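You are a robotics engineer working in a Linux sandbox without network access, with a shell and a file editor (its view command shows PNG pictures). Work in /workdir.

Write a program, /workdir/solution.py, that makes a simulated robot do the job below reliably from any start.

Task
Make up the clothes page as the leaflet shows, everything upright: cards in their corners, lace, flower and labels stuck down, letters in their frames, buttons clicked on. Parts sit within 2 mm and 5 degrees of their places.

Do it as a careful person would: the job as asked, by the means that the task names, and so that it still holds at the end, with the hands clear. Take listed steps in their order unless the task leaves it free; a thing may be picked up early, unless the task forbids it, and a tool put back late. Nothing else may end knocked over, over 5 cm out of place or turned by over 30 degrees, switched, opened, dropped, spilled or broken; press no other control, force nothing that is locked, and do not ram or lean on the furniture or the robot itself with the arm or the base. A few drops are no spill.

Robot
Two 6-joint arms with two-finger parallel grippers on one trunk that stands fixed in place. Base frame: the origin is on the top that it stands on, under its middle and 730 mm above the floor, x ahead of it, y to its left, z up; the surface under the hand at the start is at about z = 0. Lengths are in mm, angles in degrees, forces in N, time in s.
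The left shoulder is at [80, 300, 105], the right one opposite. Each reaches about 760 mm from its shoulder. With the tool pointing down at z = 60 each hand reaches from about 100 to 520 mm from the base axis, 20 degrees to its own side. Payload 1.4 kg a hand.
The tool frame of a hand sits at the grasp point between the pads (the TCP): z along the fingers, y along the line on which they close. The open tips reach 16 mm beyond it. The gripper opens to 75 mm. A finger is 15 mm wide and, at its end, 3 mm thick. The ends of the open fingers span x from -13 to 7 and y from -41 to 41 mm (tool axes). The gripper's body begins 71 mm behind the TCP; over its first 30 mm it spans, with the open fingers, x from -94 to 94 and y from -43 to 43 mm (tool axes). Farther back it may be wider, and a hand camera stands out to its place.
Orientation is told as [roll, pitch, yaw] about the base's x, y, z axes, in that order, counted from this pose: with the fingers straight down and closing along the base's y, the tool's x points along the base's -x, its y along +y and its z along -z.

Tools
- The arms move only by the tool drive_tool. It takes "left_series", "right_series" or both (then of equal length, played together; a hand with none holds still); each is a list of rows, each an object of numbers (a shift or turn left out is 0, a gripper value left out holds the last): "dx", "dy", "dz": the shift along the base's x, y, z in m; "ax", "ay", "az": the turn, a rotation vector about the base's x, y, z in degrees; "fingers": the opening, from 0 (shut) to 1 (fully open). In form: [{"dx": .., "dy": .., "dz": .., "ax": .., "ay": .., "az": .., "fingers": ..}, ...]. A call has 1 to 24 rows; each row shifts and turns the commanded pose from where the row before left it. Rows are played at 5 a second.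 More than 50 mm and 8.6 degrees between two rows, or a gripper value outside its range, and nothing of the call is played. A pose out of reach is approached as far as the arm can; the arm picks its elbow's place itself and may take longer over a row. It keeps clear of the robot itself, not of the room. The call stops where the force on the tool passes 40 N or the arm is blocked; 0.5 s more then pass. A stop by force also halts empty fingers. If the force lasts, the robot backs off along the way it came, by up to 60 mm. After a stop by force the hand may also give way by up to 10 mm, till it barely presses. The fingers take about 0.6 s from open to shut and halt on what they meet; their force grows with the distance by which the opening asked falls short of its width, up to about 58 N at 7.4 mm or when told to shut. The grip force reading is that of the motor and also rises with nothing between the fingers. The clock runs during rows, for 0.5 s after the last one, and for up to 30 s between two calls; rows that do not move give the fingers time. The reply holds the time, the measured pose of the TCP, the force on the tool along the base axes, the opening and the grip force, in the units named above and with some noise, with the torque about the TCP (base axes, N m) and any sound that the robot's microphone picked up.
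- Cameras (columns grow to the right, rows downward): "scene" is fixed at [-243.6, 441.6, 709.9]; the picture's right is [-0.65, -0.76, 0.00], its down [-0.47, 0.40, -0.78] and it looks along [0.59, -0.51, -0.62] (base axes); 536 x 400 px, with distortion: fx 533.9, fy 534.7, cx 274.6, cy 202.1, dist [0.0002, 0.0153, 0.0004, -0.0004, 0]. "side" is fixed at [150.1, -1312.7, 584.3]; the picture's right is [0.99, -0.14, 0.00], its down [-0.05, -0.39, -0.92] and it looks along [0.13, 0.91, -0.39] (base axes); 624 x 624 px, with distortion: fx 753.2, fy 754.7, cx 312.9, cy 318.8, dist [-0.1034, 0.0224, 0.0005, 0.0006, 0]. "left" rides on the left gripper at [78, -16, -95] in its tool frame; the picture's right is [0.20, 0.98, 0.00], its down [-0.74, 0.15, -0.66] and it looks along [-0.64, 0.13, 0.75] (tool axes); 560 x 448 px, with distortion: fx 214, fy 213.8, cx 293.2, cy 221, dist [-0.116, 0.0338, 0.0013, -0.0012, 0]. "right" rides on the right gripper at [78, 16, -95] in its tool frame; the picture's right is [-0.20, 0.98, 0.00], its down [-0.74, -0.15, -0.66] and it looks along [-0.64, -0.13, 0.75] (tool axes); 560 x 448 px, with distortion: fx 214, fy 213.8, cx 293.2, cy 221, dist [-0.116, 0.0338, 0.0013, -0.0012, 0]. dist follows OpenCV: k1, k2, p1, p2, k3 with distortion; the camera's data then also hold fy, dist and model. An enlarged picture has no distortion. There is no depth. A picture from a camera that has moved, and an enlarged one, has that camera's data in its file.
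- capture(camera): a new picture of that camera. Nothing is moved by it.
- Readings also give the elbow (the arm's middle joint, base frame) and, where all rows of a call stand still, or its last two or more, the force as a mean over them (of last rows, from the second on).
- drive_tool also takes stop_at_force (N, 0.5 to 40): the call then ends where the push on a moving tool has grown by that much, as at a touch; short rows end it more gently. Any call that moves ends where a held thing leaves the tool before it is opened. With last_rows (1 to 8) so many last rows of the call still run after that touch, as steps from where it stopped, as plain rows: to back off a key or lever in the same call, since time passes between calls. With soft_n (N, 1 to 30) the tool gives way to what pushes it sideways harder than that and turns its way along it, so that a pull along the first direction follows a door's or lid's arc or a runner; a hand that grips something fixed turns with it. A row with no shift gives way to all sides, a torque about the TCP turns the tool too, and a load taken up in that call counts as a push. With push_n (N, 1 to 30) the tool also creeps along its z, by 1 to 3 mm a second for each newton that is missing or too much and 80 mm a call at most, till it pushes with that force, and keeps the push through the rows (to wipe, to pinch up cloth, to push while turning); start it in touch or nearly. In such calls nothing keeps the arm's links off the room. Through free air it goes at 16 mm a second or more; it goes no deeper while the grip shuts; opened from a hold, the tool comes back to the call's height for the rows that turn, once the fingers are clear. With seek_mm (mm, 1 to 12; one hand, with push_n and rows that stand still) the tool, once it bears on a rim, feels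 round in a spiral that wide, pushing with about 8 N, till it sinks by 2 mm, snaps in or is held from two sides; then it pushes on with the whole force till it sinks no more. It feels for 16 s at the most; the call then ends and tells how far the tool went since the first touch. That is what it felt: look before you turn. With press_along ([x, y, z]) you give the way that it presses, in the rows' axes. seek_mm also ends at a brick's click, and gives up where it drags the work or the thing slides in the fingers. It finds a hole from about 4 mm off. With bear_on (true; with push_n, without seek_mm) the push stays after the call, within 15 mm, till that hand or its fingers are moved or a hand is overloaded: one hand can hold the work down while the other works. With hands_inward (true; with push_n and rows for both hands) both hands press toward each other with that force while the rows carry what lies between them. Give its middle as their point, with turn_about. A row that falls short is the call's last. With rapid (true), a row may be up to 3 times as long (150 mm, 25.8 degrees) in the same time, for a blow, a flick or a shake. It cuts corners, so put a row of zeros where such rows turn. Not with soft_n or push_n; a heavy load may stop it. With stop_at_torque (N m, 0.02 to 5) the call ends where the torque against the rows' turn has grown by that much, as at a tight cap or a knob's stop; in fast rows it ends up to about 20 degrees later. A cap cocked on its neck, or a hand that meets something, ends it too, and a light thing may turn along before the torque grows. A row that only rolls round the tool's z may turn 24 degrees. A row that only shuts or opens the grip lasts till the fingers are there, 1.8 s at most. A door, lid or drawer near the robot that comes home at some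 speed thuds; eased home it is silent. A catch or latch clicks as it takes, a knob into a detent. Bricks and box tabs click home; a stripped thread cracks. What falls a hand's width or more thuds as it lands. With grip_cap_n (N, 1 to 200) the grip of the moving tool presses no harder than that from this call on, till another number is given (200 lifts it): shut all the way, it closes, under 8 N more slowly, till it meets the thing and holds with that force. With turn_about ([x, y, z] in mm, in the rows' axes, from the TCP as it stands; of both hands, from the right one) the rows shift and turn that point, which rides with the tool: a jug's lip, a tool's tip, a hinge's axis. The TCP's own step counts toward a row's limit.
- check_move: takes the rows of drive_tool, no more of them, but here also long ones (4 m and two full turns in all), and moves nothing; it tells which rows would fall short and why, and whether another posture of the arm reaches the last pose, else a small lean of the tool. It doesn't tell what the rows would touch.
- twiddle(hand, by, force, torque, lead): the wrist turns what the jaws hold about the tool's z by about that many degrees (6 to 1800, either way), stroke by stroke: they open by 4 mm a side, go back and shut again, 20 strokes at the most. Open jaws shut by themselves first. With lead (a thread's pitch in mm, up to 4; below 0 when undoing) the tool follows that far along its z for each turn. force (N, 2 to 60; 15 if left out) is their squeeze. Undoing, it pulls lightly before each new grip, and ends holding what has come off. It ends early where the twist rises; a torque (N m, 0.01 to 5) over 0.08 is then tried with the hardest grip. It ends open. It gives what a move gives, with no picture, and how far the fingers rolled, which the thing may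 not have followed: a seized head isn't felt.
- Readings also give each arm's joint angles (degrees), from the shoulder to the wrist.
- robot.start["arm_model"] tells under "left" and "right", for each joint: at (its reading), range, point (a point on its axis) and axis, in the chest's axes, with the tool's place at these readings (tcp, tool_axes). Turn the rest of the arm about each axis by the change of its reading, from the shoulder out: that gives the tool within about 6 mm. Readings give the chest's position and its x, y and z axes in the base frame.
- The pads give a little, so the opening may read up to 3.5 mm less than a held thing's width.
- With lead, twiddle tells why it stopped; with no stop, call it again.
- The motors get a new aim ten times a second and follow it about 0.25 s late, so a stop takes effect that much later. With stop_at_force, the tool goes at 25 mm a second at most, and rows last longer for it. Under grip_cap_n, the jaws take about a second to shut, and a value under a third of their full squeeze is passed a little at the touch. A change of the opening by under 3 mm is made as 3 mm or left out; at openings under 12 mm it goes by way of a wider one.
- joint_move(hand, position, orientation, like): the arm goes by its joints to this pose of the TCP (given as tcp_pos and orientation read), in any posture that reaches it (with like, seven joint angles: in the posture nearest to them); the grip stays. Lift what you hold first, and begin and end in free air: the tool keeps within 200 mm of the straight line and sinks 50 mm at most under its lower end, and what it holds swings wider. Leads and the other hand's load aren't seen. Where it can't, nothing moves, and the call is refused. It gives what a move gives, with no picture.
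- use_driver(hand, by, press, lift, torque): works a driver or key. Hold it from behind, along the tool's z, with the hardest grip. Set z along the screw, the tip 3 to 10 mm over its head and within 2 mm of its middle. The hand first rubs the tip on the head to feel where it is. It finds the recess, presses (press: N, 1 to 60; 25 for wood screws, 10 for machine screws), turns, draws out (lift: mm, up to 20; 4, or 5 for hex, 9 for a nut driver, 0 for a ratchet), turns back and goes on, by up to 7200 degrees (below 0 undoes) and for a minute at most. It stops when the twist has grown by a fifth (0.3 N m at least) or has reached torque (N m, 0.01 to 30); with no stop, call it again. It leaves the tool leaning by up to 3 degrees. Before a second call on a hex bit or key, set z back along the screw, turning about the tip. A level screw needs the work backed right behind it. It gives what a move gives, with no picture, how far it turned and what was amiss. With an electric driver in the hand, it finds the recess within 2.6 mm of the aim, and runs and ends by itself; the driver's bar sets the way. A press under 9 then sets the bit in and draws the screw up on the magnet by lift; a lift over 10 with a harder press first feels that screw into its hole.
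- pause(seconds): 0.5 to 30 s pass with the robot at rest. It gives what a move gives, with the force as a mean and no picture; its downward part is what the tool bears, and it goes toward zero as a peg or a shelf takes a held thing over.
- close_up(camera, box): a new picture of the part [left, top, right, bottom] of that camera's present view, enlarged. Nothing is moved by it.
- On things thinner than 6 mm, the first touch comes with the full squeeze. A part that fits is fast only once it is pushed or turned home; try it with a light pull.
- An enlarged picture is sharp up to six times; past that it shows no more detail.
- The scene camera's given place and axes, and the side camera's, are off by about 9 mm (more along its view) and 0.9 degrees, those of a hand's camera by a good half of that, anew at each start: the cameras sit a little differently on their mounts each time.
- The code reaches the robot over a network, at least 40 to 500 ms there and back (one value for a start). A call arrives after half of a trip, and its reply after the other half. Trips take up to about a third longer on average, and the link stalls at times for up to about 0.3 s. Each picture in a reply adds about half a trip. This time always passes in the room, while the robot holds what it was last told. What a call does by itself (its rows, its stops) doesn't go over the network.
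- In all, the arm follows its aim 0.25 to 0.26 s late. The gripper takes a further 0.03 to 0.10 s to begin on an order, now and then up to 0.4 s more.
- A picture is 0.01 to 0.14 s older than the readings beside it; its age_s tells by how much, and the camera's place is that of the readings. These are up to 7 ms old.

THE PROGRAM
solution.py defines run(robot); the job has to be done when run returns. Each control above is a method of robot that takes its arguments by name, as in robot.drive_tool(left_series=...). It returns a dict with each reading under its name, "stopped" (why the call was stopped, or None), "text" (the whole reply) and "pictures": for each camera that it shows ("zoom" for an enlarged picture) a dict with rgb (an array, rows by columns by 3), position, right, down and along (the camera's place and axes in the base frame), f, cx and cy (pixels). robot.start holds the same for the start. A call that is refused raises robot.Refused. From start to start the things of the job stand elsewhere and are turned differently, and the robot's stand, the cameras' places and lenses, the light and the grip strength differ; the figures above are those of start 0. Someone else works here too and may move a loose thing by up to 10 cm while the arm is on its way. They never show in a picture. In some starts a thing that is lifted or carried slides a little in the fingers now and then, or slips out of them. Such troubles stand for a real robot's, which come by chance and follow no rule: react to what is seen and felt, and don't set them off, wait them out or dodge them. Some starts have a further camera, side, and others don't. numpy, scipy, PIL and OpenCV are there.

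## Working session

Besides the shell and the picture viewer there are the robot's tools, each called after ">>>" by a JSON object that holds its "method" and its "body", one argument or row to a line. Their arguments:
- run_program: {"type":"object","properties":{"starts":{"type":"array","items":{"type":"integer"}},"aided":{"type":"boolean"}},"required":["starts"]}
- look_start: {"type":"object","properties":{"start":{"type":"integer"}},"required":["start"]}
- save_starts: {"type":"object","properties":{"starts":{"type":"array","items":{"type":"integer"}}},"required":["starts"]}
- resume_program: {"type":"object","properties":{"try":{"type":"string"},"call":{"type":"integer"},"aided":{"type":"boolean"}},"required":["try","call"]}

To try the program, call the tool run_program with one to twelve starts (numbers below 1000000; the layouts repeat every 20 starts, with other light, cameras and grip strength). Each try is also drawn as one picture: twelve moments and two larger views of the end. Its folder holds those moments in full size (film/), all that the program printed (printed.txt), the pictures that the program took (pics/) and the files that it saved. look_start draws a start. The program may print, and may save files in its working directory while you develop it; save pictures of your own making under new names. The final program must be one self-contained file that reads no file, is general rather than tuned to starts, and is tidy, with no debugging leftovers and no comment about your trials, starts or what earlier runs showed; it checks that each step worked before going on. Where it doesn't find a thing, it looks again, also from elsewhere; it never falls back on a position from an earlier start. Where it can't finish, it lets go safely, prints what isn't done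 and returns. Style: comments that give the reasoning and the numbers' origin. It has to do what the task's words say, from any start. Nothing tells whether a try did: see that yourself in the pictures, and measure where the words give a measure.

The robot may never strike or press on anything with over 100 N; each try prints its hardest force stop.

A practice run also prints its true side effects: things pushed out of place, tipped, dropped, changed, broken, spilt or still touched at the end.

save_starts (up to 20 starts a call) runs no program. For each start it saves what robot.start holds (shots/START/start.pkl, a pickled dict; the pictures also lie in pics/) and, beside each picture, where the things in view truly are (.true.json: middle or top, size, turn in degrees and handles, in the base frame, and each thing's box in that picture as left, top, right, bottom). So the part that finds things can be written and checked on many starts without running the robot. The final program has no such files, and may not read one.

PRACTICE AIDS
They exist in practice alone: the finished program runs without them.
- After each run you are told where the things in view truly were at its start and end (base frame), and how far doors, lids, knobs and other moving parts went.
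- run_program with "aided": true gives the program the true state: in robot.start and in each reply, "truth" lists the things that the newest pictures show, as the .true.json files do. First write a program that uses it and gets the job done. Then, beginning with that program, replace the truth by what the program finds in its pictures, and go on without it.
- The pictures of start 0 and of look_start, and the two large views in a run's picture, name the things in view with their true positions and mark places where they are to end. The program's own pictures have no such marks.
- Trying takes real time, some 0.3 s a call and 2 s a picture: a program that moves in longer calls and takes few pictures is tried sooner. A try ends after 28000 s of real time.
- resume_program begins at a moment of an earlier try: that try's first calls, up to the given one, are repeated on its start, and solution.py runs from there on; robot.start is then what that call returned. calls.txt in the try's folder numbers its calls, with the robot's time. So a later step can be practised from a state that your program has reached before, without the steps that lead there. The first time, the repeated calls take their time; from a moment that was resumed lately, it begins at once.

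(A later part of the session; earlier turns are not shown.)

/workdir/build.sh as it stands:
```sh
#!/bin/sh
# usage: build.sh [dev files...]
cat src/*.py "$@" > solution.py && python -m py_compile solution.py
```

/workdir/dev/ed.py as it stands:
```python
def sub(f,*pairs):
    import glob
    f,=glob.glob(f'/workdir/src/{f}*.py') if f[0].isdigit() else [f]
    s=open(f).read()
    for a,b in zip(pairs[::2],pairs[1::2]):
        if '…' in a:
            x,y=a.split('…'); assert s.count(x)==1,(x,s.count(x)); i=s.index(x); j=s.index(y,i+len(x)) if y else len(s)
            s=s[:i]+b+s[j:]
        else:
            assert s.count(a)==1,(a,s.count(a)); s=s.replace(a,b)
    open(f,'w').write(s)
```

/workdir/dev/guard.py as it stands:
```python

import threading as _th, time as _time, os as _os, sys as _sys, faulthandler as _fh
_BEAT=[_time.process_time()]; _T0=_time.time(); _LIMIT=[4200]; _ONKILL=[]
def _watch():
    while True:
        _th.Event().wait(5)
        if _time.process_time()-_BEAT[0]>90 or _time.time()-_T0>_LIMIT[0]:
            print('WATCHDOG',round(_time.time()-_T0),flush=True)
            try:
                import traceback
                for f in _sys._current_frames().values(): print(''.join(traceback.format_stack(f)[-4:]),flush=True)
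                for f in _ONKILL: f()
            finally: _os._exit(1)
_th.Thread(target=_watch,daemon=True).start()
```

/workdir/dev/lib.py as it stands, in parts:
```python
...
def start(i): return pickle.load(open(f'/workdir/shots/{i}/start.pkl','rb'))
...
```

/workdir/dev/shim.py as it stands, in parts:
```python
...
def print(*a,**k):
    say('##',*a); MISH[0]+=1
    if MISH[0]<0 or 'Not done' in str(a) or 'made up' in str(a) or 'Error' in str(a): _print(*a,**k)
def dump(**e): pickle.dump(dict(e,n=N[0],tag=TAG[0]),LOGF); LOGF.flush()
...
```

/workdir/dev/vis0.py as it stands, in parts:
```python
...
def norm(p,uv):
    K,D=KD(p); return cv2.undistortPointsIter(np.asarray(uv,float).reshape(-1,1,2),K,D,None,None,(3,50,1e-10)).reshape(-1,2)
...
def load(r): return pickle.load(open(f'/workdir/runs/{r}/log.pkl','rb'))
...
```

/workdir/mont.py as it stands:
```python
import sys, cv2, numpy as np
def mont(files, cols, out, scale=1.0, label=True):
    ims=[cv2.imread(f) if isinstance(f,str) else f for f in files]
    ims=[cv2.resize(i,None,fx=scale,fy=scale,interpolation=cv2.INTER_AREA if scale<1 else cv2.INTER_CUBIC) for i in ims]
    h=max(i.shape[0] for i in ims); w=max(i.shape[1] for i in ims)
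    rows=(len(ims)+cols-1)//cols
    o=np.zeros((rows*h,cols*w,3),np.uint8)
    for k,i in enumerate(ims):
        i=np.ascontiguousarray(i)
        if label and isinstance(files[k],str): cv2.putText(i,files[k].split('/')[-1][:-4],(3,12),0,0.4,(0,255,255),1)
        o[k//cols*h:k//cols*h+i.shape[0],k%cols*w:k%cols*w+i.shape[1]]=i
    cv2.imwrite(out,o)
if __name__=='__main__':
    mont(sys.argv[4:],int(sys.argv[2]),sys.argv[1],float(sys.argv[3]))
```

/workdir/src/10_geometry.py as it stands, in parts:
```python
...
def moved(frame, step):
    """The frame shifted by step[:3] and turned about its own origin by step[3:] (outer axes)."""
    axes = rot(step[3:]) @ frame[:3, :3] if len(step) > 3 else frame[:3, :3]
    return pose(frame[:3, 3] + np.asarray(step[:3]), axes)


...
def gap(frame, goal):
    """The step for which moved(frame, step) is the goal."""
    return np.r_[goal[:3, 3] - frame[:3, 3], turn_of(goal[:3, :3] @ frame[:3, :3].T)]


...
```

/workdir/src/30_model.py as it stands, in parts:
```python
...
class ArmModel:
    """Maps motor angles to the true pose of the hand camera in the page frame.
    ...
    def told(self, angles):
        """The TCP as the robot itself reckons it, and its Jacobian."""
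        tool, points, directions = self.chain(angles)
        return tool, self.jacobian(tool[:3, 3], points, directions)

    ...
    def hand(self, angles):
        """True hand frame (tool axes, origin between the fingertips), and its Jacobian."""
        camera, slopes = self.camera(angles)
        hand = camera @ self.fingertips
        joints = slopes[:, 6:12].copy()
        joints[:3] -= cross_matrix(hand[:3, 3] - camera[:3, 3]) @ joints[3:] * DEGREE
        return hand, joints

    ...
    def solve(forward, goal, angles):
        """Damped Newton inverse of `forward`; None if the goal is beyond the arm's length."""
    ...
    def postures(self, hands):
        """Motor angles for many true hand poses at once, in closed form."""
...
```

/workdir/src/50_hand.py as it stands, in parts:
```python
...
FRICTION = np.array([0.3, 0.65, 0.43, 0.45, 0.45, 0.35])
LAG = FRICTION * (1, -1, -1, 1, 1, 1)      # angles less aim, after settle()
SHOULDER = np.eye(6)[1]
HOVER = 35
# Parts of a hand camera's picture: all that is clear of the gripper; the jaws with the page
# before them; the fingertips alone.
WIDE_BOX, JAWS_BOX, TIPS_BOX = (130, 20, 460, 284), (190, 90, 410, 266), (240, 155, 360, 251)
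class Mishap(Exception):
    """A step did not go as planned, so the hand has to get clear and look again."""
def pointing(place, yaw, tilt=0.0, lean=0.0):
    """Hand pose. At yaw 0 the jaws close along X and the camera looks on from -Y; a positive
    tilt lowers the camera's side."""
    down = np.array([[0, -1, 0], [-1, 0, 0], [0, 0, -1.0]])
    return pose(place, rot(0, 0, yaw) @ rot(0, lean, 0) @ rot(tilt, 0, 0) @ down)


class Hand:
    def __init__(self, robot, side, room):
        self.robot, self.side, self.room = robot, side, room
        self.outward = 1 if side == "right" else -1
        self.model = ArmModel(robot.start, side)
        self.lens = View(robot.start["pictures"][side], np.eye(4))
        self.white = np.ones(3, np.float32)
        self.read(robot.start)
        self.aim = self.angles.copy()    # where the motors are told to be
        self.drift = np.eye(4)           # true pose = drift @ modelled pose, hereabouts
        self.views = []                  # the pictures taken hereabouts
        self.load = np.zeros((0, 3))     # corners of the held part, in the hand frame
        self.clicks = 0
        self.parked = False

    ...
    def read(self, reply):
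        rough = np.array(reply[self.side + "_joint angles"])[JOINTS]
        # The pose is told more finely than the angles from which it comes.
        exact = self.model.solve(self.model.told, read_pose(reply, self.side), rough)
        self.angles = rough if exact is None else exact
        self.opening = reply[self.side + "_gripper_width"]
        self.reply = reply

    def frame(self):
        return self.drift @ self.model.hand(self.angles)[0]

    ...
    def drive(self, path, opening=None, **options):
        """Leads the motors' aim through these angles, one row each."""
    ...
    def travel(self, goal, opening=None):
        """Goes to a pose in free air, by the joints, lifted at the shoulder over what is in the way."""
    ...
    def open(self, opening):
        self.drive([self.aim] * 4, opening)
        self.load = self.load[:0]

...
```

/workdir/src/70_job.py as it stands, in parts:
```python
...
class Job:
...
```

```bash
cd /workdir && cat > /tmp/e16.py <<'E'
import pickle,numpy as np,collections
np.set_printoptions(precision=2,suppress=True,linewidth=200)
R=collections.defaultdict(list)
for s in (38,30,25):
    L=pickle.load(open(f'/workdir/runs/016_start{s}/L.pk','rb'))
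    for i,(tag,q,aim,t) in enumerate(L):
        if tag[0]=='pose': a,S,pi=q,aim,tag[1]; continue
        d=q-a if tag.startswith('st') else q-L[i-1][1]
        e=d.copy()
        if tag.startswith('low'): e[1]=0
        R[tag,s,pi].append(np.r_[d,(S@e)[:3]])
for tag in dict.fromkeys(k[0] for k in R):
    V=[np.array(v) for k,v in R.items() if k[0]==tag]
    print(f'{tag:9s} mean',np.mean([v.mean(0) for v in V],0),'sd',np.sqrt(np.mean([v.var(0,ddof=1) for v in V],0)))
for k,v in R.items():
    if k[0]=='st': v=np.array(v); print(k,v.mean(0),v.std(0),'ac',[round(np.corrcoef(v[1:,j],v[:-1,j])[0,1],2) for j in (6,7,8)])
E
python /tmp/e16.py
```

```text
st        mean [ 0.41  2.12 -3.34  1.76  0.26  0.07 -4.8   2.92  0.36] sd [0.18 0.53 0.85 0.48 0.14 0.24 1.81 0.93 1.55]
lowA      mean [-0.07  0.72  0.24 -0.2  -0.16 -0.13  0.11 -0.07 -1.  ] sd [0.09 0.32 0.28 0.23 0.14 0.17 0.48 0.51 1.23]
lowB      mean [ 0.3   0.88 -3.5   1.95  0.15  0.02 -4.5   3.38 15.14] sd [0.1  0.27 0.91 0.48 0.08 0.13 1.58 1.42 3.78]
lowC      mean [ 0.12  0.8  -1.44  0.81  0.03 -0.04 -1.85  1.3   6.27] sd [0.05 0.26 0.4  0.27 0.06 0.1  0.61 0.58 1.69]
pause1    mean [-0.02  0.02  0.    0.   -0.01 -0.01  0.1   0.03 -0.12] sd [0.03 0.05 0.08 0.07 0.03 0.05 0.1  0.12 0.09]
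pause2    mean [-0.03  0.01  0.06 -0.02 -0.01 -0.    0.22  0.   -0.28] sd [0.02 0.06 0.1  0.07 0.04 0.04 0.11 0.11 0.13]
zero      mean [-0.01  0.01  0.02 -0.01 -0.01 -0.01  0.06  0.   -0.12] sd [0.02 0.05 0.08 0.07 0.03 0.05 0.09 0.13 0.13]
stlong    mean [ 0.4   2.08 -3.4   1.81  0.25  0.06 -4.79  3.02  0.9 ] sd [0.18 0.51 0.85 0.49 0.14 0.27 1.8  0.92 1.49]
lowlong   mean [-0.07  0.73  0.26 -0.23 -0.18 -0.14  0.06 -0.06 -1.1 ] sd [0.08 0.29 0.31 0.27 0.14 0.19 0.38 0.47 1.34]
strelax   mean [ 0.48  2.21 -3.53  1.96  0.35  0.06 -4.84  2.76  0.62] sd [0.17 0.51 0.82 0.47 0.11 0.2  1.84 0.96 1.15]
relaxed1  mean [ 0.26  1.51 -3.47  1.89  0.1   0.01 -4.29  3.31  4.82] sd [0.08 0.49 0.92 0.52 0.11 0.12 1.41 1.22 1.23]
relaxed2  mean [ 0.01  0.01 -0.03  0.    0.    0.   -0.12  0.03  0.04] sd [0.01 0.04 0.07 0.06 0.02 0.03 0.06 0.06 0.05]
('st', 38, 0) [ 0.35  1.17 -1.49  0.7   0.03  0.29 -3.72  1.31 -0.41] [0.29 0.71 1.19 0.65 0.13 0.21 2.69 0.96 1.28] ac [np.float64(0.95), np.float64(0.7), np.float64(0.64)]
('st', 38, 1) [ 0.71  2.82 -4.7   2.61  0.53  0.1  -6.63  2.78  0.65] [0.1  0.26 0.36 0.27 0.16 0.24 0.85 0.62 1.88] ac [np.float64(0.62), np.float64(-0.02), np.float64(-0.04)]
('st', 30, 0) [ 0.23  1.22 -1.6   0.72  0.06  0.23 -3.31  2.17 -0.24] [0.17 0.68 1.1  0.59 0.12 0.13 2.16 1.19 1.38] ac [np.float64(0.94), np.float64(0.69), np.float64(0.32)]
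('st', 30, 1) [ 0.46  2.97 -4.99  2.72  0.49 -0.11 -5.46  4.41  0.83] [0.14 0.25 0.42 0.25 0.18 0.31 1.15 0.93 1.85] ac [np.float64(0.69), np.float64(0.32), np.float64(-0.09)]
('st', 25, 0) [ 0.23  1.27 -1.78  0.82 -0.01  0.09 -3.57  2.3   0.28] [0.2  0.69 1.09 0.59 0.12 0.18 2.12 1.09 1.09] ac [np.float64(0.98), np.float64(0.9), np.float64(0.58)]
('st', 25, 1) [ 0.49  3.24 -5.47  3.01  0.43 -0.16 -6.11  4.57  1.03] [0.09 0.2  0.29 0.24 0.14 0.3  0.82 0.51 1.51] ac [np.float64(0.85), np.float64(0.69), np.float64(0.1)]
```

```bash
cd /workdir && cat > /tmp/e16b.py <<'E'
exec(open('/workdir/dev/lib.py').read())
np.set_printoptions(precision=2,suppress=True,linewidth=200)
for s in (25,):
    S0=pickle.load(open(f'/workdir/runs/015_start{s}/start.pkl','rb')); m=ArmModel(S0,'right')
    L=pickle.load(open(f'/workdir/runs/016_start{s}/L.pk','rb'))
    for i,(tag,q,aim,t) in enumerate(L):
        if tag[0]=='pose': a,S,pi=q,aim,tag[1]; print(a, m.told(a)[0][:3,3]); continue
        if tag.startswith('st') and (i<62 or i%15==(1 if i<136 else 2)): print(i,tag,t,gap(m.told(a)[0],m.told(q)[0]))
E
python /tmp/e16b.py; sed -n 2,6p runs/016_start25/calls.txt | cut -c1-300
```

```text
[37.43 21.78 82.4  75.82 90.   37.44] [310. -75. 108.]
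1 st 5.6 [ 0.5  0.  -1.   0.1 -0.1 -0.1]
3 st 9.8 [ 0.9  0.3  0.2  0.  -0.1 -0.2]
5 st 14.0 [0.9 0.5 0.  0.1 0.  0. ]
7 st 18.2 [ 0.9  0.6 -2.3 -0.2  0.3 -0.2]
11 stlong 34.7 [ 0.8  1.1 -0.3  0.  -0.1  0.1]
13 strelax 39.2 [-0.5  0.3 -2.3 -0.3  0.3  0.2]
16 st 46.0 [ 0.8  0.5 -0.5  0.1  0.  -0. ]
18 st 50.2 [ 0.9  1.6 -0.9  0.   0.   0.2]
20 st 54.4 [ 1.   1.6  0.4  0.   0.1 -0.1]
22 st 58.5 [ 0.6  1.2  0.6 -0.1  0.   0.3]
26 stlong 75.1 [ 0.9  1.3 -0.4  0.1  0.1 -0. ]
28 strelax 79.5 [ 1.4  1.8  0.1 -0.1 -0.1 -0.1]
31 st 86.3 [1.4 1.6 0.6 0.2 0.2 0.3]
33 st 90.5 [ 1.9  1.7 -1.2  0.   0.4  0.1]
35 st 94.6 [ 2.5  2.1  0.7  0.1 -0.1  0. ]
37 st 98.8 [ 1.9  2.2  0.1 -0.2  0.3  0. ]
41 stlong 115.4 [ 2.   2.1 -0.9 -0.3  0.1  0.1]
43 strelax 119.8 [ 1.1  2.4 -0.3 -0.2  0.2  0.4]
46 st 126.5 [ 2.   2.4 -0.9 -0.3  0.2  0.2]
48 st 130.7 [ 1.4  2.7 -0.8 -0.3  0.3  0.4]
50 st 134.9 [ 1.6  2.7 -0.9 -0.1  0.3  0.1]
52 st 139.1 [ 1.9  2.8 -0.7 -0.1  0.5  0.1]
56 stlong 155.7 [ 2.2  2.4  0.2 -0.2  0.1  0.1]
58 strelax 160.0 [ 2.3  3.5  0.2 -0.1  0.2  0.2]
61 st 166.8 [ 1.8  3.4  0.3 -0.3  0.2  0. ]
76 st 207.1 [ 3.4  3.7 -1.3 -0.3  0.4  0.3]
91 st 247.4 [ 3.1  4.9  1.2 -0.2  0.2  0.2]
106 st 287.7 [ 3.4  5.6  0.6 -0.1  0.3  0.2]
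121 st 327.9 [ 3.7  6.8  1.8 -0.4  0.3  0.3]
[36.69 35.58 60.81 73.68 91.16  6.59] [397.59 -46.38 107.76]
137 st 370.6 [ 3.11  7.08  4.24 -0.44 -0.03  0.23]
152 st 410.9 [ 3.81  7.48 -0.46 -0.71  0.63  0.25]
167 st 451.2 [ 3.71  6.38 -0.76 -0.62  0.68  0.27]
182 st 491.6 [ 4.41  6.68  2.84 -0.46  0.2   0.65]
197 st 531.9 [ 4.21  6.18 -0.76 -1.    0.34  0.58]
212 st 572.1 [ 4.51  5.88  3.14 -0.73  0.27  0.82]
227 st 612.4 [ 4.31  4.98  0.34 -0.83  0.44  0.52]
242 st 652.7 [ 4.51  5.38  0.74 -1.09  0.29  0.87]
257 st 693.0 [ 4.81  4.78  0.14 -1.15  0.6   0.59]
2 5.6 s drive_tool
3 7.4 s drive_tool
4 9.8 s drive_tool
5 11.6 s drive_tool
6 14.0 s drive_tool
```

```bash
cd /workdir && cat > /tmp/e16c.py <<'E'
exec(open('/workdir/dev/lib.py').read())
np.set_printoptions(precision=2,suppress=True,linewidth=200)
for s in (25,38):
    S0=pickle.load(open(f'/workdir/runs/015_start{s}/start.pkl','rb')); m=ArmModel(S0,'right')
    L=pickle.load(open(f'/workdir/runs/016_start{s}/L.pk','rb')); acc=np.zeros(6)
    for i,(tag,q,aim,t) in enumerate(L):
        if tag[0]=='pose':
            a,S,pi=q,aim,tag[1]; prev=a; back=np.array([1.1,-1.7,-1.3,0,0,1.5]); back[3:5]=-np.linalg.solve(S[:2,3:5],S[:2]@back); continue
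        if tag.startswith('st'): path=[a-LAG+back*s for s in (1,1,.7,.45,.25,.1,0,0,0)]+[aim]
        elif tag.startswith('low'): path=list(np.linspace(aim+6*SHOULDER/S[2,1],aim,5)[1:])
        else: path=[aim]
        for p in path:
            g=gap(m.told(prev)[0],m.told(p)[0]); prev=p; acc+=np.r_[g[:3].round(1),g[3:].round(2)]-g
        if tag.startswith('st') and i%60==(1 if i<136 else 17): print(i,gap(m.told(a)[0],m.told(q)[0]),acc)
E
python /tmp/e16c.py
```

```text
1 [ 0.5  0.  -1.   0.1 -0.1 -0.1] [ 0.07  0.1   0.07 -0.01 -0.   -0.  ]
61 [ 1.8  3.4  0.3 -0.3  0.2  0. ] [ 1.97  3.4   1.07 -0.15  0.19  0.16]
121 [ 3.7  6.8  1.8 -0.4  0.3  0.3] [ 3.47  6.7   2.37 -0.27  0.39  0.29]
137 [ 3.11  7.08  4.24 -0.44 -0.03  0.23] [ 3.58  7.37  2.63 -0.3   0.42  0.33]
197 [ 4.21  6.18 -0.76 -1.    0.34  0.58] [ 4.18  6.17  3.73 -0.46  0.33  0.57]
257 [ 4.81  4.78  0.14 -1.15  0.6   0.59] [ 5.08  4.97  4.73 -0.64  0.25  0.86]
1 [ 0.59 -1.19 -2.8  -0.2   0.   -0.1 ] [ 0.07  0.11  0.07 -0.01 -0.   -0.  ]
61 [ 1.39  2.61 -2.1  -0.3   0.2   0.  ] [ 1.47  3.91  1.07 -0.16  0.18  0.15]
121 [ 3.29  7.31  0.1  -0.7   0.4   0.2 ] [ 2.67  7.51  2.37 -0.31  0.32  0.3 ]
137 [ 1.9   7.4   1.04 -0.54  0.15  0.23] [ 2.69  8.16  2.73 -0.33  0.35  0.35]
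197 [ 3.1   6.8   0.04 -0.87  0.3   0.6 ] [ 2.79  7.16  3.73 -0.5   0.25  0.62]
257 [ 2.3   6.    0.24 -1.09  0.29  0.97] [ 3.19  5.96  4.73 -0.69  0.17  0.87]
```

```bash
cd /workdir && python - <<'E'
exec(open('/workdir/dev/ed.py').read())
sub('50','''        rows, last = [], self.model.told(self.aim)[0]…        if opening is not None:
            rows[0]''','''        rows = []
        for angles in path:
            step = gap(self.command, self.model.told(angles)[0])
            count = int(max(norm(step[:3]) / 49, norm(step[3:]) / 8.5)) + 1
            # Rows are played to 0.1 mm and 0.01 degrees; what is rounded off goes into the next one.
            shift, turn = np.round(step[:3] / count, 1), np.round(step[3:] / count, 2)
            rows += [dict(zip(ROW_KEYS, np.r_[shift / 1000, turn].tolist())) for _ in range(count)]
            self.command = moved(self.command, np.r_[shift, turn] * count)
''',
'''        self.aim = self.angles.copy()    # where the motors are told to be
''','''        self.reset_aim()
''',
'''                self.aim = self.angles.copy()
                raise Mishap(trouble)''','''                self.reset_aim()
                raise Mishap(trouble)''',
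'''            self.aim = self.angles.copy()
            raise Mishap(f"the {self.side} arm fell''','''            self.reset_aim()
            raise Mishap(f"the {self.side} arm fell''',
'''    def frame(self):''','''    def reset_aim(self):
        """Where the motors are told to be is kept as angles, and as the pose that the rows add up to."""
        self.aim, self.command = self.angles.copy(), self.model.told(self.angles)[0]

    def frame(self):''',
'''HOVER = 35
''','''HOVER = 35
ROW_KEYS = ("dx", "dy", "dz", "ax", "ay", "az")
''')
E
cat > dev/exp17.py <<'E'

import pickle
def run(robot):
    job=Job(robot); h=job.hands[0]; L=[]
    def rec(tag): _BEAT[0]=_time.process_time(); L.append((tag,h.angles.copy(),h.aim.copy(),h.reply['t']))
    for pi,goal in enumerate((pointing((30,-20,70),0),pointing((0,70,70),30,10))):
        h.travel(goal,20); a=h.model.postures(goal)[0]; S=h.model.hand(a)[1]
        back=np.array([1.1,-1.7,-1.3,0,0,1.5]); back[3:5]=-np.linalg.solve(S[:2,3:5],S[:2]@back)
        L.append((('pose',pi),a,S,0))
        def st(sh=(1,1,.7,.45,.25,.1,0,0,0)): h.drive([a-LAG+back*s for s in sh])
        def low(share,n=4):
            s=h.aim+share*(h.angles-h.aim)*(1-SHOULDER); g=s-6*SHOULDER/S[2,1]
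            h.drive([*np.linspace(s,g,n+1)[1:],g,g])
        for k in range(9):
            st(); rec('st'); low(1); rec('lowB')
            st(); rec('st'); h.drive([h.aim-.02*back]*3); rec('tiny'); h.drive([h.aim-.2*back]*3); rec('small')
            st((1,1,.7,.45,.3,.2,*np.linspace(.14,0,15),0,0)); rec('stmany'); low(1,1); rec('lowB1')
            st((1,1,.5,0,0,0)); rec('stfast'); low(.6); rec('lowC')
            st((2,2,1.4,.9,.5,.2,0,0,0)); rec('stbig'); h.drive([h.angles]*4); rec('relaxed1'); low(0); rec('lowafter')
    pickle.dump(L,open('L.pk','wb'))
E
./build.sh dev/guard.py dev/exp17.py && echo ok
```

```text
ok
```

>>> {"method": "run_program", "body": {
  "starts": [38,25],
  "aided": true
}}

```text
start 38: the program ran to its end; ended at 472 s after 218 calls; force stops 0; side effects: none; picture: runs/017_start38/film.png
truly, at the start (base frame, mm): outfit card middle [453.0, 135.0, 28.0], turned -90.0 degrees; floral card middle [353.0, 260.0, 28.0], turned -90.0 degrees; style card middle [353.0, 135.0, 28.0], turned -90.0 degrees; brands card middle [453.0, 260.0, 28.0], turned -90.0 degrees; lace trim middle [258.0, 240.0, 27.0], turned -90.0 degrees; peach flower middle [258.0, 125.0, 33.0], turned -90.0 degrees; clothing label middle [338.0, -330.0, 28.0], turned -90.0 degrees; clothing label middle [338.0, -415.0, 28.0], turned -90.0 degrees; clothing label middle [338.0, -245.0, 28.0], turned -90.0 degrees; letter tile middle [334.0, -497.0, 6.0], turned 144.0 degrees; letter tile middle [394.0, -406.0, 24.0], turned -78.0 degrees; letter tile middle [440.0, -456.0, 24.0], turned 159.0 degrees; letter tile middle [497.0, -100.0, 24.0], turned -137.0 degrees; letter tile middle [442.0, -395.0, 24.0], turned 40.0 degrees;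 letter tile middle [470.0, -46.0, 24.0], turned -113.0 degrees; letter tile middle [525.0, -347.0, 9.0], turned 40.0 degrees
truly, at the end (base frame, mm): outfit card middle [453.0, 135.0, 28.0], turned -90.0 degrees; floral card middle [353.0, 260.0, 28.0], turned -90.0 degrees; style card middle [353.0, 135.0, 28.0], turned -90.0 degrees; brands card middle [453.0, 260.0, 28.0], turned -90.0 degrees; lace trim middle [258.0, 240.0, 27.0], turned -90.0 degrees; peach flower middle [258.0, 125.0, 33.0], turned -90.0 degrees; clothing label middle [338.0, -330.0, 28.0], turned -90.0 degrees; clothing label middle [338.0, -415.0, 28.0], turned -90.0 degrees; clothing label middle [338.0, -245.0, 28.0], turned -90.0 degrees; letter tile middle [334.0, -497.0, 6.0], turned 144.0 degrees; letter tile middle [394.0, -406.0, 24.0], turned -78.0 degrees; letter tile middle [440.0, -456.0, 24.0], turned 159.0 degrees; letter tile middle [497.0, -100.0, 24.0], turned -137.0 degrees; letter tile middle [442.0, -395.0, 24.0], turned 40.0 degrees; letter tile middle [470.0, -46.0, 24.0], turned -113.0 degrees; letter tile middle [525.0, -347.0, 9.0], turned 40.0 degrees

start 25: the program ran to its end; ended at 447 s after 218 calls; force stops 0; side effects: none; picture: runs/017_start25/film.png
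truly, at the start (base frame, mm): outfit card middle [453.0, 185.0, 28.0], turned -90.0 degrees; floral card middle [353.0, 310.0, 28.0], turned -90.0 degrees; style card middle [353.0, 185.0, 28.0], turned -90.0 degrees; brands card middle [453.0, 310.0, 28.0], turned -90.0 degrees; lace trim middle [258.0, 290.0, 27.0], turned -90.0 degrees; peach flower middle [258.0, 175.0, 33.0], turned -90.0 degrees; clothing label middle [338.0, -280.0, 28.0], turned -90.0 degrees; clothing label middle [338.0, -365.0, 28.0], turned -90.0 degrees; clothing label middle [338.0, -195.0, 28.0], turned -90.0 degrees; letter tile middle [505.0, -250.0, 24.0], turned 127.0 degrees; letter tile middle [488.0, -343.0, 24.0], turned -94.0 degrees; letter tile middle [411.0, -388.0, 24.0], turned 109.0 degrees; letter tile middle [369.0, -198.0, 24.0], turned -146.0 degrees; letter tile middle [437.0, -266.0, 24.0], turned -100.0 degrees; letter tile middle [408.0, -197.0, 24.0], turned -106.0 degrees; letter tile middle [451.0, -403.0, 24.0], turned -150.0 degrees
truly, at the end (base frame, mm): outfit card middle [453.0, 185.0, 28.0], turned -90.0 degrees; floral card middle [353.0, 310.0, 28.0], turned -90.0 degrees; style card middle [353.0, 185.0, 28.0], turned -90.0 degrees; brands card middle [453.0, 310.0, 28.0], turned -90.0 degrees; lace trim middle [258.0, 290.0, 27.0], turned -90.0 degrees; peach flower middle [258.0, 175.0, 33.0], turned -90.0 degrees; clothing label middle [338.0, -280.0, 28.0], turned -90.0 degrees; clothing label middle [338.0, -365.0, 28.0], turned -90.0 degrees; clothing label middle [338.0, -195.0, 28.0], turned -90.0 degrees; letter tile middle [505.0, -250.0, 24.0], turned 127.0 degrees; letter tile middle [488.0, -343.0, 24.0], turned -94.0 degrees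; letter tile middle [411.0, -388.0, 24.0], turned 109.0 degrees; letter tile middle [369.0, -198.0, 24.0], turned -146.0 degrees; letter tile middle [437.0, -266.0, 24.0], turned -100.0 degrees; letter tile middle [408.0, -197.0, 24.0], turned -106.0 degrees; letter tile middle [451.0, -403.0, 24.0], turned -150.0 degrees
```

```bash
cd /workdir && sed -i 's/016_/017_/; s/(38,30,25)/(38,25)/; s/,.ac.,.*$/)/' /tmp/e16.py && python /tmp/e16.py
```

```text
st        mean [-0.05  0.02  0.29 -0.27 -0.01  0.    0.23  0.18 -1.39] sd [0.07 0.2  0.23 0.18 0.12 0.14 0.44 0.46 1.13]
lowB      mean [ 0.08  0.91  0.12 -0.06  0.07  0.02 -0.08 -0.36 -0.54] sd [0.05 0.21 0.19 0.12 0.04 0.05 0.36 0.42 0.84]
tiny      mean [-0.01  0.02  0.03 -0.02 -0.02 -0.02  0.05 -0.01 -0.22] sd [0.04 0.07 0.09 0.08 0.09 0.1  0.17 0.2  0.38]
small     mean [-0.22  0.21  0.37 -0.34 -0.54 -0.34  0.03 -0.12 -2.78] sd [0.1  0.19 0.3  0.25 0.21 0.21 0.37 0.52 1.19]
stmany    mean [-0.08  0.02  0.42 -0.33  0.02  0.01  0.59  0.14 -1.99] sd [0.08 0.14 0.24 0.18 0.14 0.18 0.45 0.37 1.04]
lowB1     mean [ 0.06  0.78  0.13 -0.04  0.05  0.01 -0.02 -0.45 -0.57] sd [0.05 0.22 0.22 0.14 0.06 0.06 0.27 0.48 0.97]
stfast    mean [-0.01  0.08  0.26 -0.29 -0.04 -0.02 -0.17  0.15 -1.67] sd [0.09 0.25 0.42 0.31 0.11 0.12 0.59 0.54 1.09]
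lowC      mean [ 0.02  0.77  0.2  -0.12  0.01  0.01  0.08 -0.32 -0.88] sd [0.04 0.34 0.2  0.2  0.07 0.04 0.34 0.32 0.88]
stbig     mean [-0.04 -0.17  0.35 -0.25 -0.03  0.01  0.28 -0.07 -0.37] sd [0.09 0.18 0.31 0.23 0.13 0.13 0.53 0.6  0.81]
relaxed1  mean [ 0.07 -0.03  0.03 -0.01  0.06  0.03 -0.17 -0.26 -0.01] sd [0.05 0.06 0.13 0.09 0.05 0.05 0.22 0.25 0.47]
lowafter  mean [-0.    0.24  0.14 -0.06 -0.   -0.    0.17 -0.22 -0.61] sd [0.05 0.11 0.22 0.13 0.04 0.05 0.48 0.51 0.95]
('st', 38, 0) [-0.02 -0.04  0.28 -0.27  0.04  0.03  0.21  0.13 -1.03] [0.08 0.17 0.19 0.17 0.11 0.14 0.46 0.38 0.82]
('st', 38, 1) [-0.04 -0.1   0.55 -0.35  0.02 -0.    0.61 -0.26 -1.71] [0.06 0.24 0.29 0.23 0.1  0.12 0.53 0.64 1.44]
('st', 25, 0) [-0.06  0.13  0.1  -0.19 -0.02 -0.   -0.03  0.5  -1.2 ] [0.08 0.08 0.11 0.1  0.13 0.17 0.3  0.33 0.49]
('st', 25, 1) [-0.07  0.08  0.24 -0.26 -0.08 -0.01  0.11  0.32 -1.63] [0.07 0.24 0.25 0.17 0.12 0.09 0.37 0.38 1.36]
```

```bash
cd /workdir && cat > dev/exp18.py <<'E'

import pickle
from scipy.optimize import nnls
def run(robot):
    job=Job(robot); h=job.hands[0]; L=[]; LAG=np.array([.25,-.63,-.14,.18,.44,.35])
    def rec(tag): _BEAT[0]=_time.process_time(); L.append((tag,h.angles.copy(),h.aim.copy(),h.reply['t']))
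    for pi,goal in enumerate((pointing((30,-20,70),0),pointing((0,70,70),30,10))):
        h.travel(goal,20); a=h.model.postures(goal)[0]; S=h.model.hand(a)[1]
        back=np.array([1.1,-1.7,-1.3,0,0,1.5]); back[3:5]=-np.linalg.solve(S[:2,3:5],S[:2]@back); way=-np.sign(back)
        L.append((('pose',pi),a,S,0))
        def st(sh=(1,1,.7,.45,.25,.1,0,0,0)): h.drive([a-LAG+back*s for s in sh])
        for k in range(8):
            for nm,down,n in (('a',0,3),('b',1,5),('c',2,3)):
                st(); rec('st')
                for i in range(n):
                    miss=-(S@(h.angles-a))[:3]; miss[2]=-down
                    x=nnls(np.vstack([S[:3]*np.c_[[1,1,.5]],.5*S[3:]])*way,np.r_[miss*(1,1,.5),0,0,0])[0]
                    h.drive([h.aim+way*x]*2); rec(f'st{nm}{i}')
            st(); rec('st'); s=h.angles-LAG-way*FRICTION*(.6,0,1,1,.6,.7); s[1]=h.aim[1]; g=s-6*SHOULDER/S[2,1]
            h.drive([*np.linspace(s,g,4)[1:],g,g]); rec('lowF')
    pickle.dump(L,open('L.pk','wb'))
E
./build.sh dev/guard.py dev/exp18.py && echo ok
```

```text
ok
```

>>> {"method": "run_program", "body": {
  "starts": [38,25],
  "aided": true
}}

```text
start 38: the program ran to its end; ended at 388 s after 258 calls; force stops 0; side effects: none; picture: runs/018_start38/film.png
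truly, at the start (base frame, mm): outfit card middle [453.0, 135.0, 28.0], turned -90.0 degrees; floral card middle [353.0, 260.0, 28.0], turned -90.0 degrees; style card middle [353.0, 135.0, 28.0], turned -90.0 degrees; brands card middle [453.0, 260.0, 28.0], turned -90.0 degrees; lace trim middle [258.0, 240.0, 27.0], turned -90.0 degrees; peach flower middle [258.0, 125.0, 33.0], turned -90.0 degrees; clothing label middle [338.0, -330.0, 28.0], turned -90.0 degrees; clothing label middle [338.0, -415.0, 28.0], turned -90.0 degrees; clothing label middle [338.0, -245.0, 28.0], turned -90.0 degrees; letter tile middle [334.0, -497.0, 6.0], turned 144.0 degrees; letter tile middle [394.0, -406.0, 24.0], turned -78.0 degrees; letter tile middle [440.0, -456.0, 24.0], turned 159.0 degrees; letter tile middle [497.0, -100.0, 24.0], turned -137.0 degrees; letter tile middle [442.0, -395.0, 24.0], turned 40.0 degrees; letter tile middle [470.0, -46.0, 24.0], turned -113.0 degrees; letter tile middle [525.0, -347.0, 9.0], turned 40.0 degrees
truly, at the end (base frame, mm): outfit card middle [453.0, 135.0, 28.0], turned -90.0 degrees; floral card middle [353.0, 260.0, 28.0], turned -90.0 degrees; style card middle [353.0, 135.0, 28.0], turned -90.0 degrees; brands card middle [453.0, 260.0, 28.0], turned -90.0 degrees; lace trim middle [258.0, 240.0, 27.0], turned -90.0 degrees; peach flower middle [258.0, 125.0, 33.0], turned -90.0 degrees; clothing label middle [338.0, -330.0, 28.0], turned -90.0 degrees; clothing label middle [338.0, -415.0, 28.0], turned -90.0 degrees; clothing label middle [338.0, -245.0, 28.0], turned -90.0 degrees; letter tile middle [334.0, -497.0, 6.0], turned 144.0 degrees; letter tile middle [394.0, -406.0, 24.0], turned -78.0 degrees; letter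 tile middle [440.0, -456.0, 24.0], turned 159.0 degrees; letter tile middle [497.0, -100.0, 24.0], turned -137.0 degrees; letter tile middle [442.0, -395.0, 24.0], turned 40.0 degrees; letter tile middle [470.0, -46.0, 24.0], turned -113.0 degrees; letter tile middle [525.0, -347.0, 9.0], turned 40.0 degrees

start 25: the program ran to its end; ended at 359 s after 258 calls; force stops 0; side effects: none; picture: runs/018_start25/film.png
truly, at the start (base frame, mm): outfit card middle [453.0, 185.0, 28.0], turned -90.0 degrees; floral card middle [353.0, 310.0, 28.0], turned -90.0 degrees; style card middle [353.0, 185.0, 28.0], turned -90.0 degrees; brands card middle [453.0, 310.0, 28.0], turned -90.0 degrees; lace trim middle [258.0, 290.0, 27.0], turned -90.0 degrees; peach flower middle [258.0, 175.0, 33.0], turned -90.0 degrees; clothing label middle [338.0, -280.0, 28.0], turned -90.0 degrees; clothing label middle [338.0, -365.0, 28.0], turned -90.0 degrees; clothing label middle [338.0, -195.0, 28.0], turned -90.0 degrees; letter tile middle [505.0, -250.0, 24.0], turned 127.0 degrees; letter tile middle [488.0, -343.0, 24.0], turned -94.0 degrees; letter tile middle [411.0, -388.0, 24.0], turned 109.0 degrees; letter tile middle [369.0, -198.0, 24.0], turned -146.0 degrees; letter tile middle [437.0, -266.0, 24.0], turned -100.0 degrees; letter tile middle [408.0, -197.0, 24.0], turned -106.0 degrees; letter tile middle [451.0, -403.0, 24.0], turned -150.0 degrees
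truly, at the end (base frame, mm): outfit card middle [453.0, 185.0, 28.0], turned -90.0 degrees; floral card middle [353.0, 310.0, 28.0], turned -90.0 degrees; style card middle [353.0, 185.0, 28.0], turned -90.0 degrees; brands card middle [453.0, 310.0, 28.0], turned -90.0 degrees; lace trim middle [258.0, 290.0, 27.0], turned -90.0 degrees; peach flower middle [258.0, 175.0, 33.0], turned -90.0 degrees; clothing label middle [338.0, -280.0, 28.0], turned -90.0 degrees; clothing label middle [338.0, -365.0, 28.0], turned -90.0 degrees; clothing label middle [338.0, -195.0, 28.0], turned -90.0 degrees; letter tile middle [505.0, -250.0, 24.0], turned 127.0 degrees; letter tile middle [488.0, -343.0, 24.0], turned -94.0 degrees; letter tile middle [411.0, -388.0, 24.0], turned 109.0 degrees; letter tile middle [369.0, -198.0, 24.0], turned -146.0 degrees; letter tile middle [437.0, -266.0, 24.0], turned -100.0 degrees; letter tile middle [408.0, -197.0, 24.0], turned -106.0 degrees; letter tile middle [451.0, -403.0, 24.0], turned -150.0 degrees
```

```bash
cd /workdir && sed -i 's/017_/018_/' /tmp/e16.py && python /tmp/e16.py
```

```text
st        mean [-0.   -0.01  0.03  0.01  0.03  0.05  0.12 -0.06 -0.05] sd [0.08 0.16 0.26 0.19 0.15 0.13 0.43 0.52 1.13]
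sta0      mean [-0.03  0.05  0.11 -0.07 -0.07 -0.06  0.1  -0.11 -0.77] sd [0.08 0.19 0.17 0.15 0.16 0.16 0.35 0.4  1.15]
sta1      mean [-0.08  0.09  0.1  -0.09 -0.16 -0.11  0.09 -0.01 -1.02] sd [0.07 0.17 0.21 0.19 0.17 0.16 0.4  0.47 1.22]
sta2      mean [-0.11  0.1   0.18 -0.17 -0.24 -0.19  0.06  0.   -1.36] sd [0.07 0.15 0.2  0.19 0.19 0.18 0.5  0.44 1.21]
stb0      mean [-0.04  0.04  0.13 -0.09 -0.11  0.    0.01 -0.13 -0.87] sd [0.06 0.13 0.21 0.17 0.16 0.14 0.41 0.29 0.82]
stb1      mean [-0.09  0.11  0.34 -0.28 -0.18 -0.09  0.17 -0.09 -2.11] sd [0.07 0.18 0.28 0.2  0.13 0.14 0.5  0.43 1.07]
stb2      mean [-0.1   0.13  0.57 -0.52 -0.2  -0.11  0.13 -0.04 -3.27] sd [0.07 0.19 0.35 0.23 0.15 0.13 0.58 0.76 1.15]
stb3      mean [-0.12  0.14  0.77 -0.74 -0.23 -0.16  0.14  0.13 -4.21] sd [0.08 0.18 0.27 0.25 0.16 0.16 0.44 0.54 1.02]
stb4      mean [-0.15  0.2   0.92 -0.87 -0.29 -0.19  0.15  0.09 -5.2 ] sd [0.08 0.19 0.21 0.21 0.17 0.16 0.51 0.39 1.13]
stc0      mean [-0.05  0.05  0.32 -0.29 -0.03 -0.03  0.18  0.13 -1.67] sd [0.09 0.15 0.26 0.18 0.16 0.16 0.47 0.47 1.18]
stc1      mean [-0.08  0.09  0.75 -0.7  -0.15 -0.08  0.09  0.05 -3.73] sd [0.08 0.14 0.26 0.19 0.2  0.12 0.45 0.46 1.06]
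stc2      mean [-0.1   0.14  1.12 -1.06 -0.22 -0.11 -0.01  0.01 -5.71] sd [0.06 0.17 0.35 0.25 0.17 0.13 0.45 0.51 0.97]
lowF      mean [ 0.03  0.84 -0.02  0.12 -0.01  0.01  0.08 -0.52  0.11] sd [0.04 0.16 0.09 0.09 0.05 0.05 0.38 0.26 0.39]
('st', 38, 0) [-0.04 -0.08  0.09  0.02  0.01  0.05  0.44 -0.23  0.12] [0.09 0.16 0.21 0.16 0.15 0.11 0.47 0.6  1.01]
('st', 38, 1) [ 0.01 -0.07  0.23 -0.06  0.07  0.06  0.46 -0.45 -0.49] [0.06 0.19 0.36 0.22 0.16 0.15 0.57 0.69 1.35]
('st', 25, 0) [ 0.02  0.04 -0.15  0.05  0.03  0.04 -0.29  0.32  0.33] [0.07 0.12 0.18 0.18 0.12 0.12 0.25 0.34 0.82]
('st', 25, 1) [-0.    0.07 -0.07  0.02 -0.01  0.03 -0.13  0.11 -0.17] [0.08 0.14 0.21 0.17 0.15 0.12 0.31 0.3  1.19]
```

```bash
cd /workdir && python - <<'E'
s=open('dev/exp18.py').read()
a=s.index("        for k in range(8):"); b=s.index("    pickle.dump")
s=s[:a]+'''        def low(d,n,fr=0):
            s=h.aim if fr is 0 else h.angles-LAG-way*FRICTION*fr
            s[1]=h.aim[1]; g=s-d*SHOULDER/S[2,1]; h.drive([*np.linspace(s,g,n+1)[1:],g,g])
        for k in range(12):
            st(); rec('st'); low(5,22); rec('lowT')
            st(); rec('st'); low(6,1,np.array((.5,0,.9,.7,.6,.7))); rec('lowF1')
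            st(); rec('st'); low(6,4,np.array((.5,0,.9,.7,.6,.7))); rec('lowF4')
            st(); rec('st'); low(6,1); rec('lowA1')
'''.replace('fr is 0','np.ndim(fr)==0')+s[b:]
open('dev/exp19.py','w').write(s)
E
./build.sh dev/guard.py dev/exp19.py && echo ok
```

```text
ok
```

>>> {"method": "run_program", "body": {
  "starts": [38,30],
  "aided": true
}}

```text
start 38: the program ran to its end; ended at 487 s after 194 calls; force stops 0; side effects: none; picture: runs/019_start38/film.png
truly, at the start (base frame, mm): outfit card middle [453.0, 135.0, 28.0], turned -90.0 degrees; floral card middle [353.0, 260.0, 28.0], turned -90.0 degrees; style card middle [353.0, 135.0, 28.0], turned -90.0 degrees; brands card middle [453.0, 260.0, 28.0], turned -90.0 degrees; lace trim middle [258.0, 240.0, 27.0], turned -90.0 degrees; peach flower middle [258.0, 125.0, 33.0], turned -90.0 degrees; clothing label middle [338.0, -330.0, 28.0], turned -90.0 degrees; clothing label middle [338.0, -415.0, 28.0], turned -90.0 degrees; clothing label middle [338.0, -245.0, 28.0], turned -90.0 degrees; letter tile middle [334.0, -497.0, 6.0], turned 144.0 degrees; letter tile middle [394.0, -406.0, 24.0], turned -78.0 degrees; letter tile middle [440.0, -456.0, 24.0], turned 159.0 degrees; letter tile middle [497.0, -100.0, 24.0], turned -137.0 degrees; letter tile middle [442.0, -395.0, 24.0], turned 40.0 degrees; letter tile middle [470.0, -46.0, 24.0], turned -113.0 degrees; letter tile middle [525.0, -347.0, 9.0], turned 40.0 degrees
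truly, at the end (base frame, mm): outfit card middle [453.0, 135.0, 28.0], turned -90.0 degrees; floral card middle [353.0, 260.0, 28.0], turned -90.0 degrees; style card middle [353.0, 135.0, 28.0], turned -90.0 degrees; brands card middle [453.0, 260.0, 28.0], turned -90.0 degrees; lace trim middle [258.0, 240.0, 27.0], turned -90.0 degrees; peach flower middle [258.0, 125.0, 33.0], turned -90.0 degrees; clothing label middle [338.0, -330.0, 28.0], turned -90.0 degrees; clothing label middle [338.0, -415.0, 28.0], turned -90.0 degrees; clothing label middle [338.0, -245.0, 28.0], turned -90.0 degrees; letter tile middle [334.0, -497.0, 6.0], turned 144.0 degrees; letter tile middle [394.0, -406.0, 24.0], turned -78.0 degrees; letter tile middle [440.0, -456.0, 24.0], turned 159.0 degrees; letter tile middle [497.0, -100.0, 24.0], turned -137.0 degrees; letter tile middle [442.0, -395.0, 24.0], turned 40.0 degrees; letter tile middle [470.0, -46.0, 24.0], turned -113.0 degrees; letter tile middle [525.0, -347.0, 9.0], turned 40.0 degrees

start 30: the program ran to its end; ended at 469 s after 194 calls; force stops 0; side effects: none; picture: runs/019_start30/film.png
truly, at the start (base frame, mm): outfit card middle [453.0, 135.0, 28.0], turned -90.0 degrees; floral card middle [353.0, 260.0, 28.0], turned -90.0 degrees; style card middle [353.0, 135.0, 28.0], turned -90.0 degrees; brands card middle [453.0, 260.0, 28.0], turned -90.0 degrees; lace trim middle [258.0, 240.0, 27.0], turned -90.0 degrees; peach flower middle [258.0, 125.0, 33.0], turned -90.0 degrees; clothing label middle [338.0, -330.0, 28.0], turned -90.0 degrees; clothing label middle [338.0, -415.0, 28.0], turned -90.0 degrees; clothing label middle [338.0, -245.0, 28.0], turned -90.0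 degrees; letter tile middle [375.0, -298.0, 24.0], turned 51.0 degrees; letter tile middle [525.0, -445.0, 9.0], turned 91.0 degrees; letter tile middle [540.0, -362.0, 6.0], turned -69.0 degrees; letter tile middle [493.0, -120.0, 24.0], turned -16.0 degrees; letter tile middle [458.0, -366.0, 24.0], turned -61.0 degrees; letter tile middle [481.0, -184.0, 24.0], turned 158.0 degrees; letter tile middle [494.0, -307.0, 24.0], turned 55.0 degrees
truly, at the end (base frame, mm): outfit card middle [453.0, 135.0, 28.0], turned -90.0 degrees; floral card middle [353.0, 260.0, 28.0], turned -90.0 degrees; style card middle [353.0, 135.0, 28.0], turned -90.0 degrees; brands card middle [453.0, 260.0, 28.0], turned -90.0 degrees; lace trim middle [258.0, 240.0, 27.0], turned -90.0 degrees; peach flower middle [258.0, 125.0, 33.0], turned -90.0 degrees; clothing label middle [338.0, -330.0, 28.0], turned -90.0 degrees; clothing label middle [338.0, -415.0, 28.0], turned -90.0 degrees; clothing label middle [338.0, -245.0, 28.0], turned -90.0 degrees; letter tile middle [375.0, -298.0, 24.0], turned 51.0 degrees; letter tile middle [525.0, -445.0, 9.0], turned 91.0 degrees; letter tile middle [540.0, -362.0, 6.0], turned -69.0 degrees; letter tile middle [493.0, -120.0, 24.0], turned -16.0 degrees; letter tile middle [458.0, -366.0, 24.0], turned -61.0 degrees; letter tile middle [481.0, -184.0, 24.0], turned 158.0 degrees; letter tile middle [494.0, -307.0, 24.0], turned 55.0 degrees
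```

```bash
cd /workdir && sed -i 's/018_/019_/; s/(38,25)/(38,30)/' /tmp/e16.py && python /tmp/e16.py
```

```text
st        mean [-0.02  0.05  0.03  0.02  0.04  0.05  0.26 -0.04 -0.48] sd [0.1  0.21 0.3  0.22 0.14 0.13 0.57 0.61 1.28]
lowT      mean [-0.1   0.64  0.36 -0.29 -0.17 -0.2   0.35 -0.02 -1.5 ] sd [0.09 0.32 0.27 0.24 0.19 0.16 0.57 0.53 1.16]
lowF1     mean [ 0.01  0.7   0.06 -0.01  0.01  0.02  0.08 -0.16 -0.24] sd [0.05 0.27 0.14 0.09 0.06 0.05 0.26 0.3  0.61]
lowF4     mean [ 0.01  0.73  0.05  0.01  0.02  0.01  0.17 -0.2  -0.22] sd [0.04 0.3  0.15 0.13 0.06 0.04 0.3  0.32 0.66]
lowA1     mean [-0.05  0.78  0.18 -0.14 -0.14 -0.15  0.08 -0.14 -0.74] sd [0.08 0.29 0.23 0.19 0.14 0.17 0.46 0.49 0.99]
('st', 38, 0) [-0.03 -0.01  0.01  0.05 -0.01  0.01  0.23 -0.12  0.07] [0.09 0.2  0.26 0.18 0.12 0.12 0.49 0.62 0.92]
('st', 38, 1) [-0.01  0.03  0.23 -0.06  0.01  0.01  0.45 -0.48 -1.24] [0.1  0.21 0.34 0.22 0.14 0.14 0.57 0.58 1.57]
('st', 30, 0) [ 0.01  0.1  -0.15  0.1   0.1   0.13 -0.    0.33  0.05] [0.11 0.17 0.23 0.18 0.11 0.15 0.61 0.59 1.08]
('st', 30, 1) [-0.03  0.09  0.04 -0.01  0.05  0.06  0.38  0.11 -0.81] [0.09 0.25 0.34 0.26 0.17 0.12 0.6  0.62 1.41]
```

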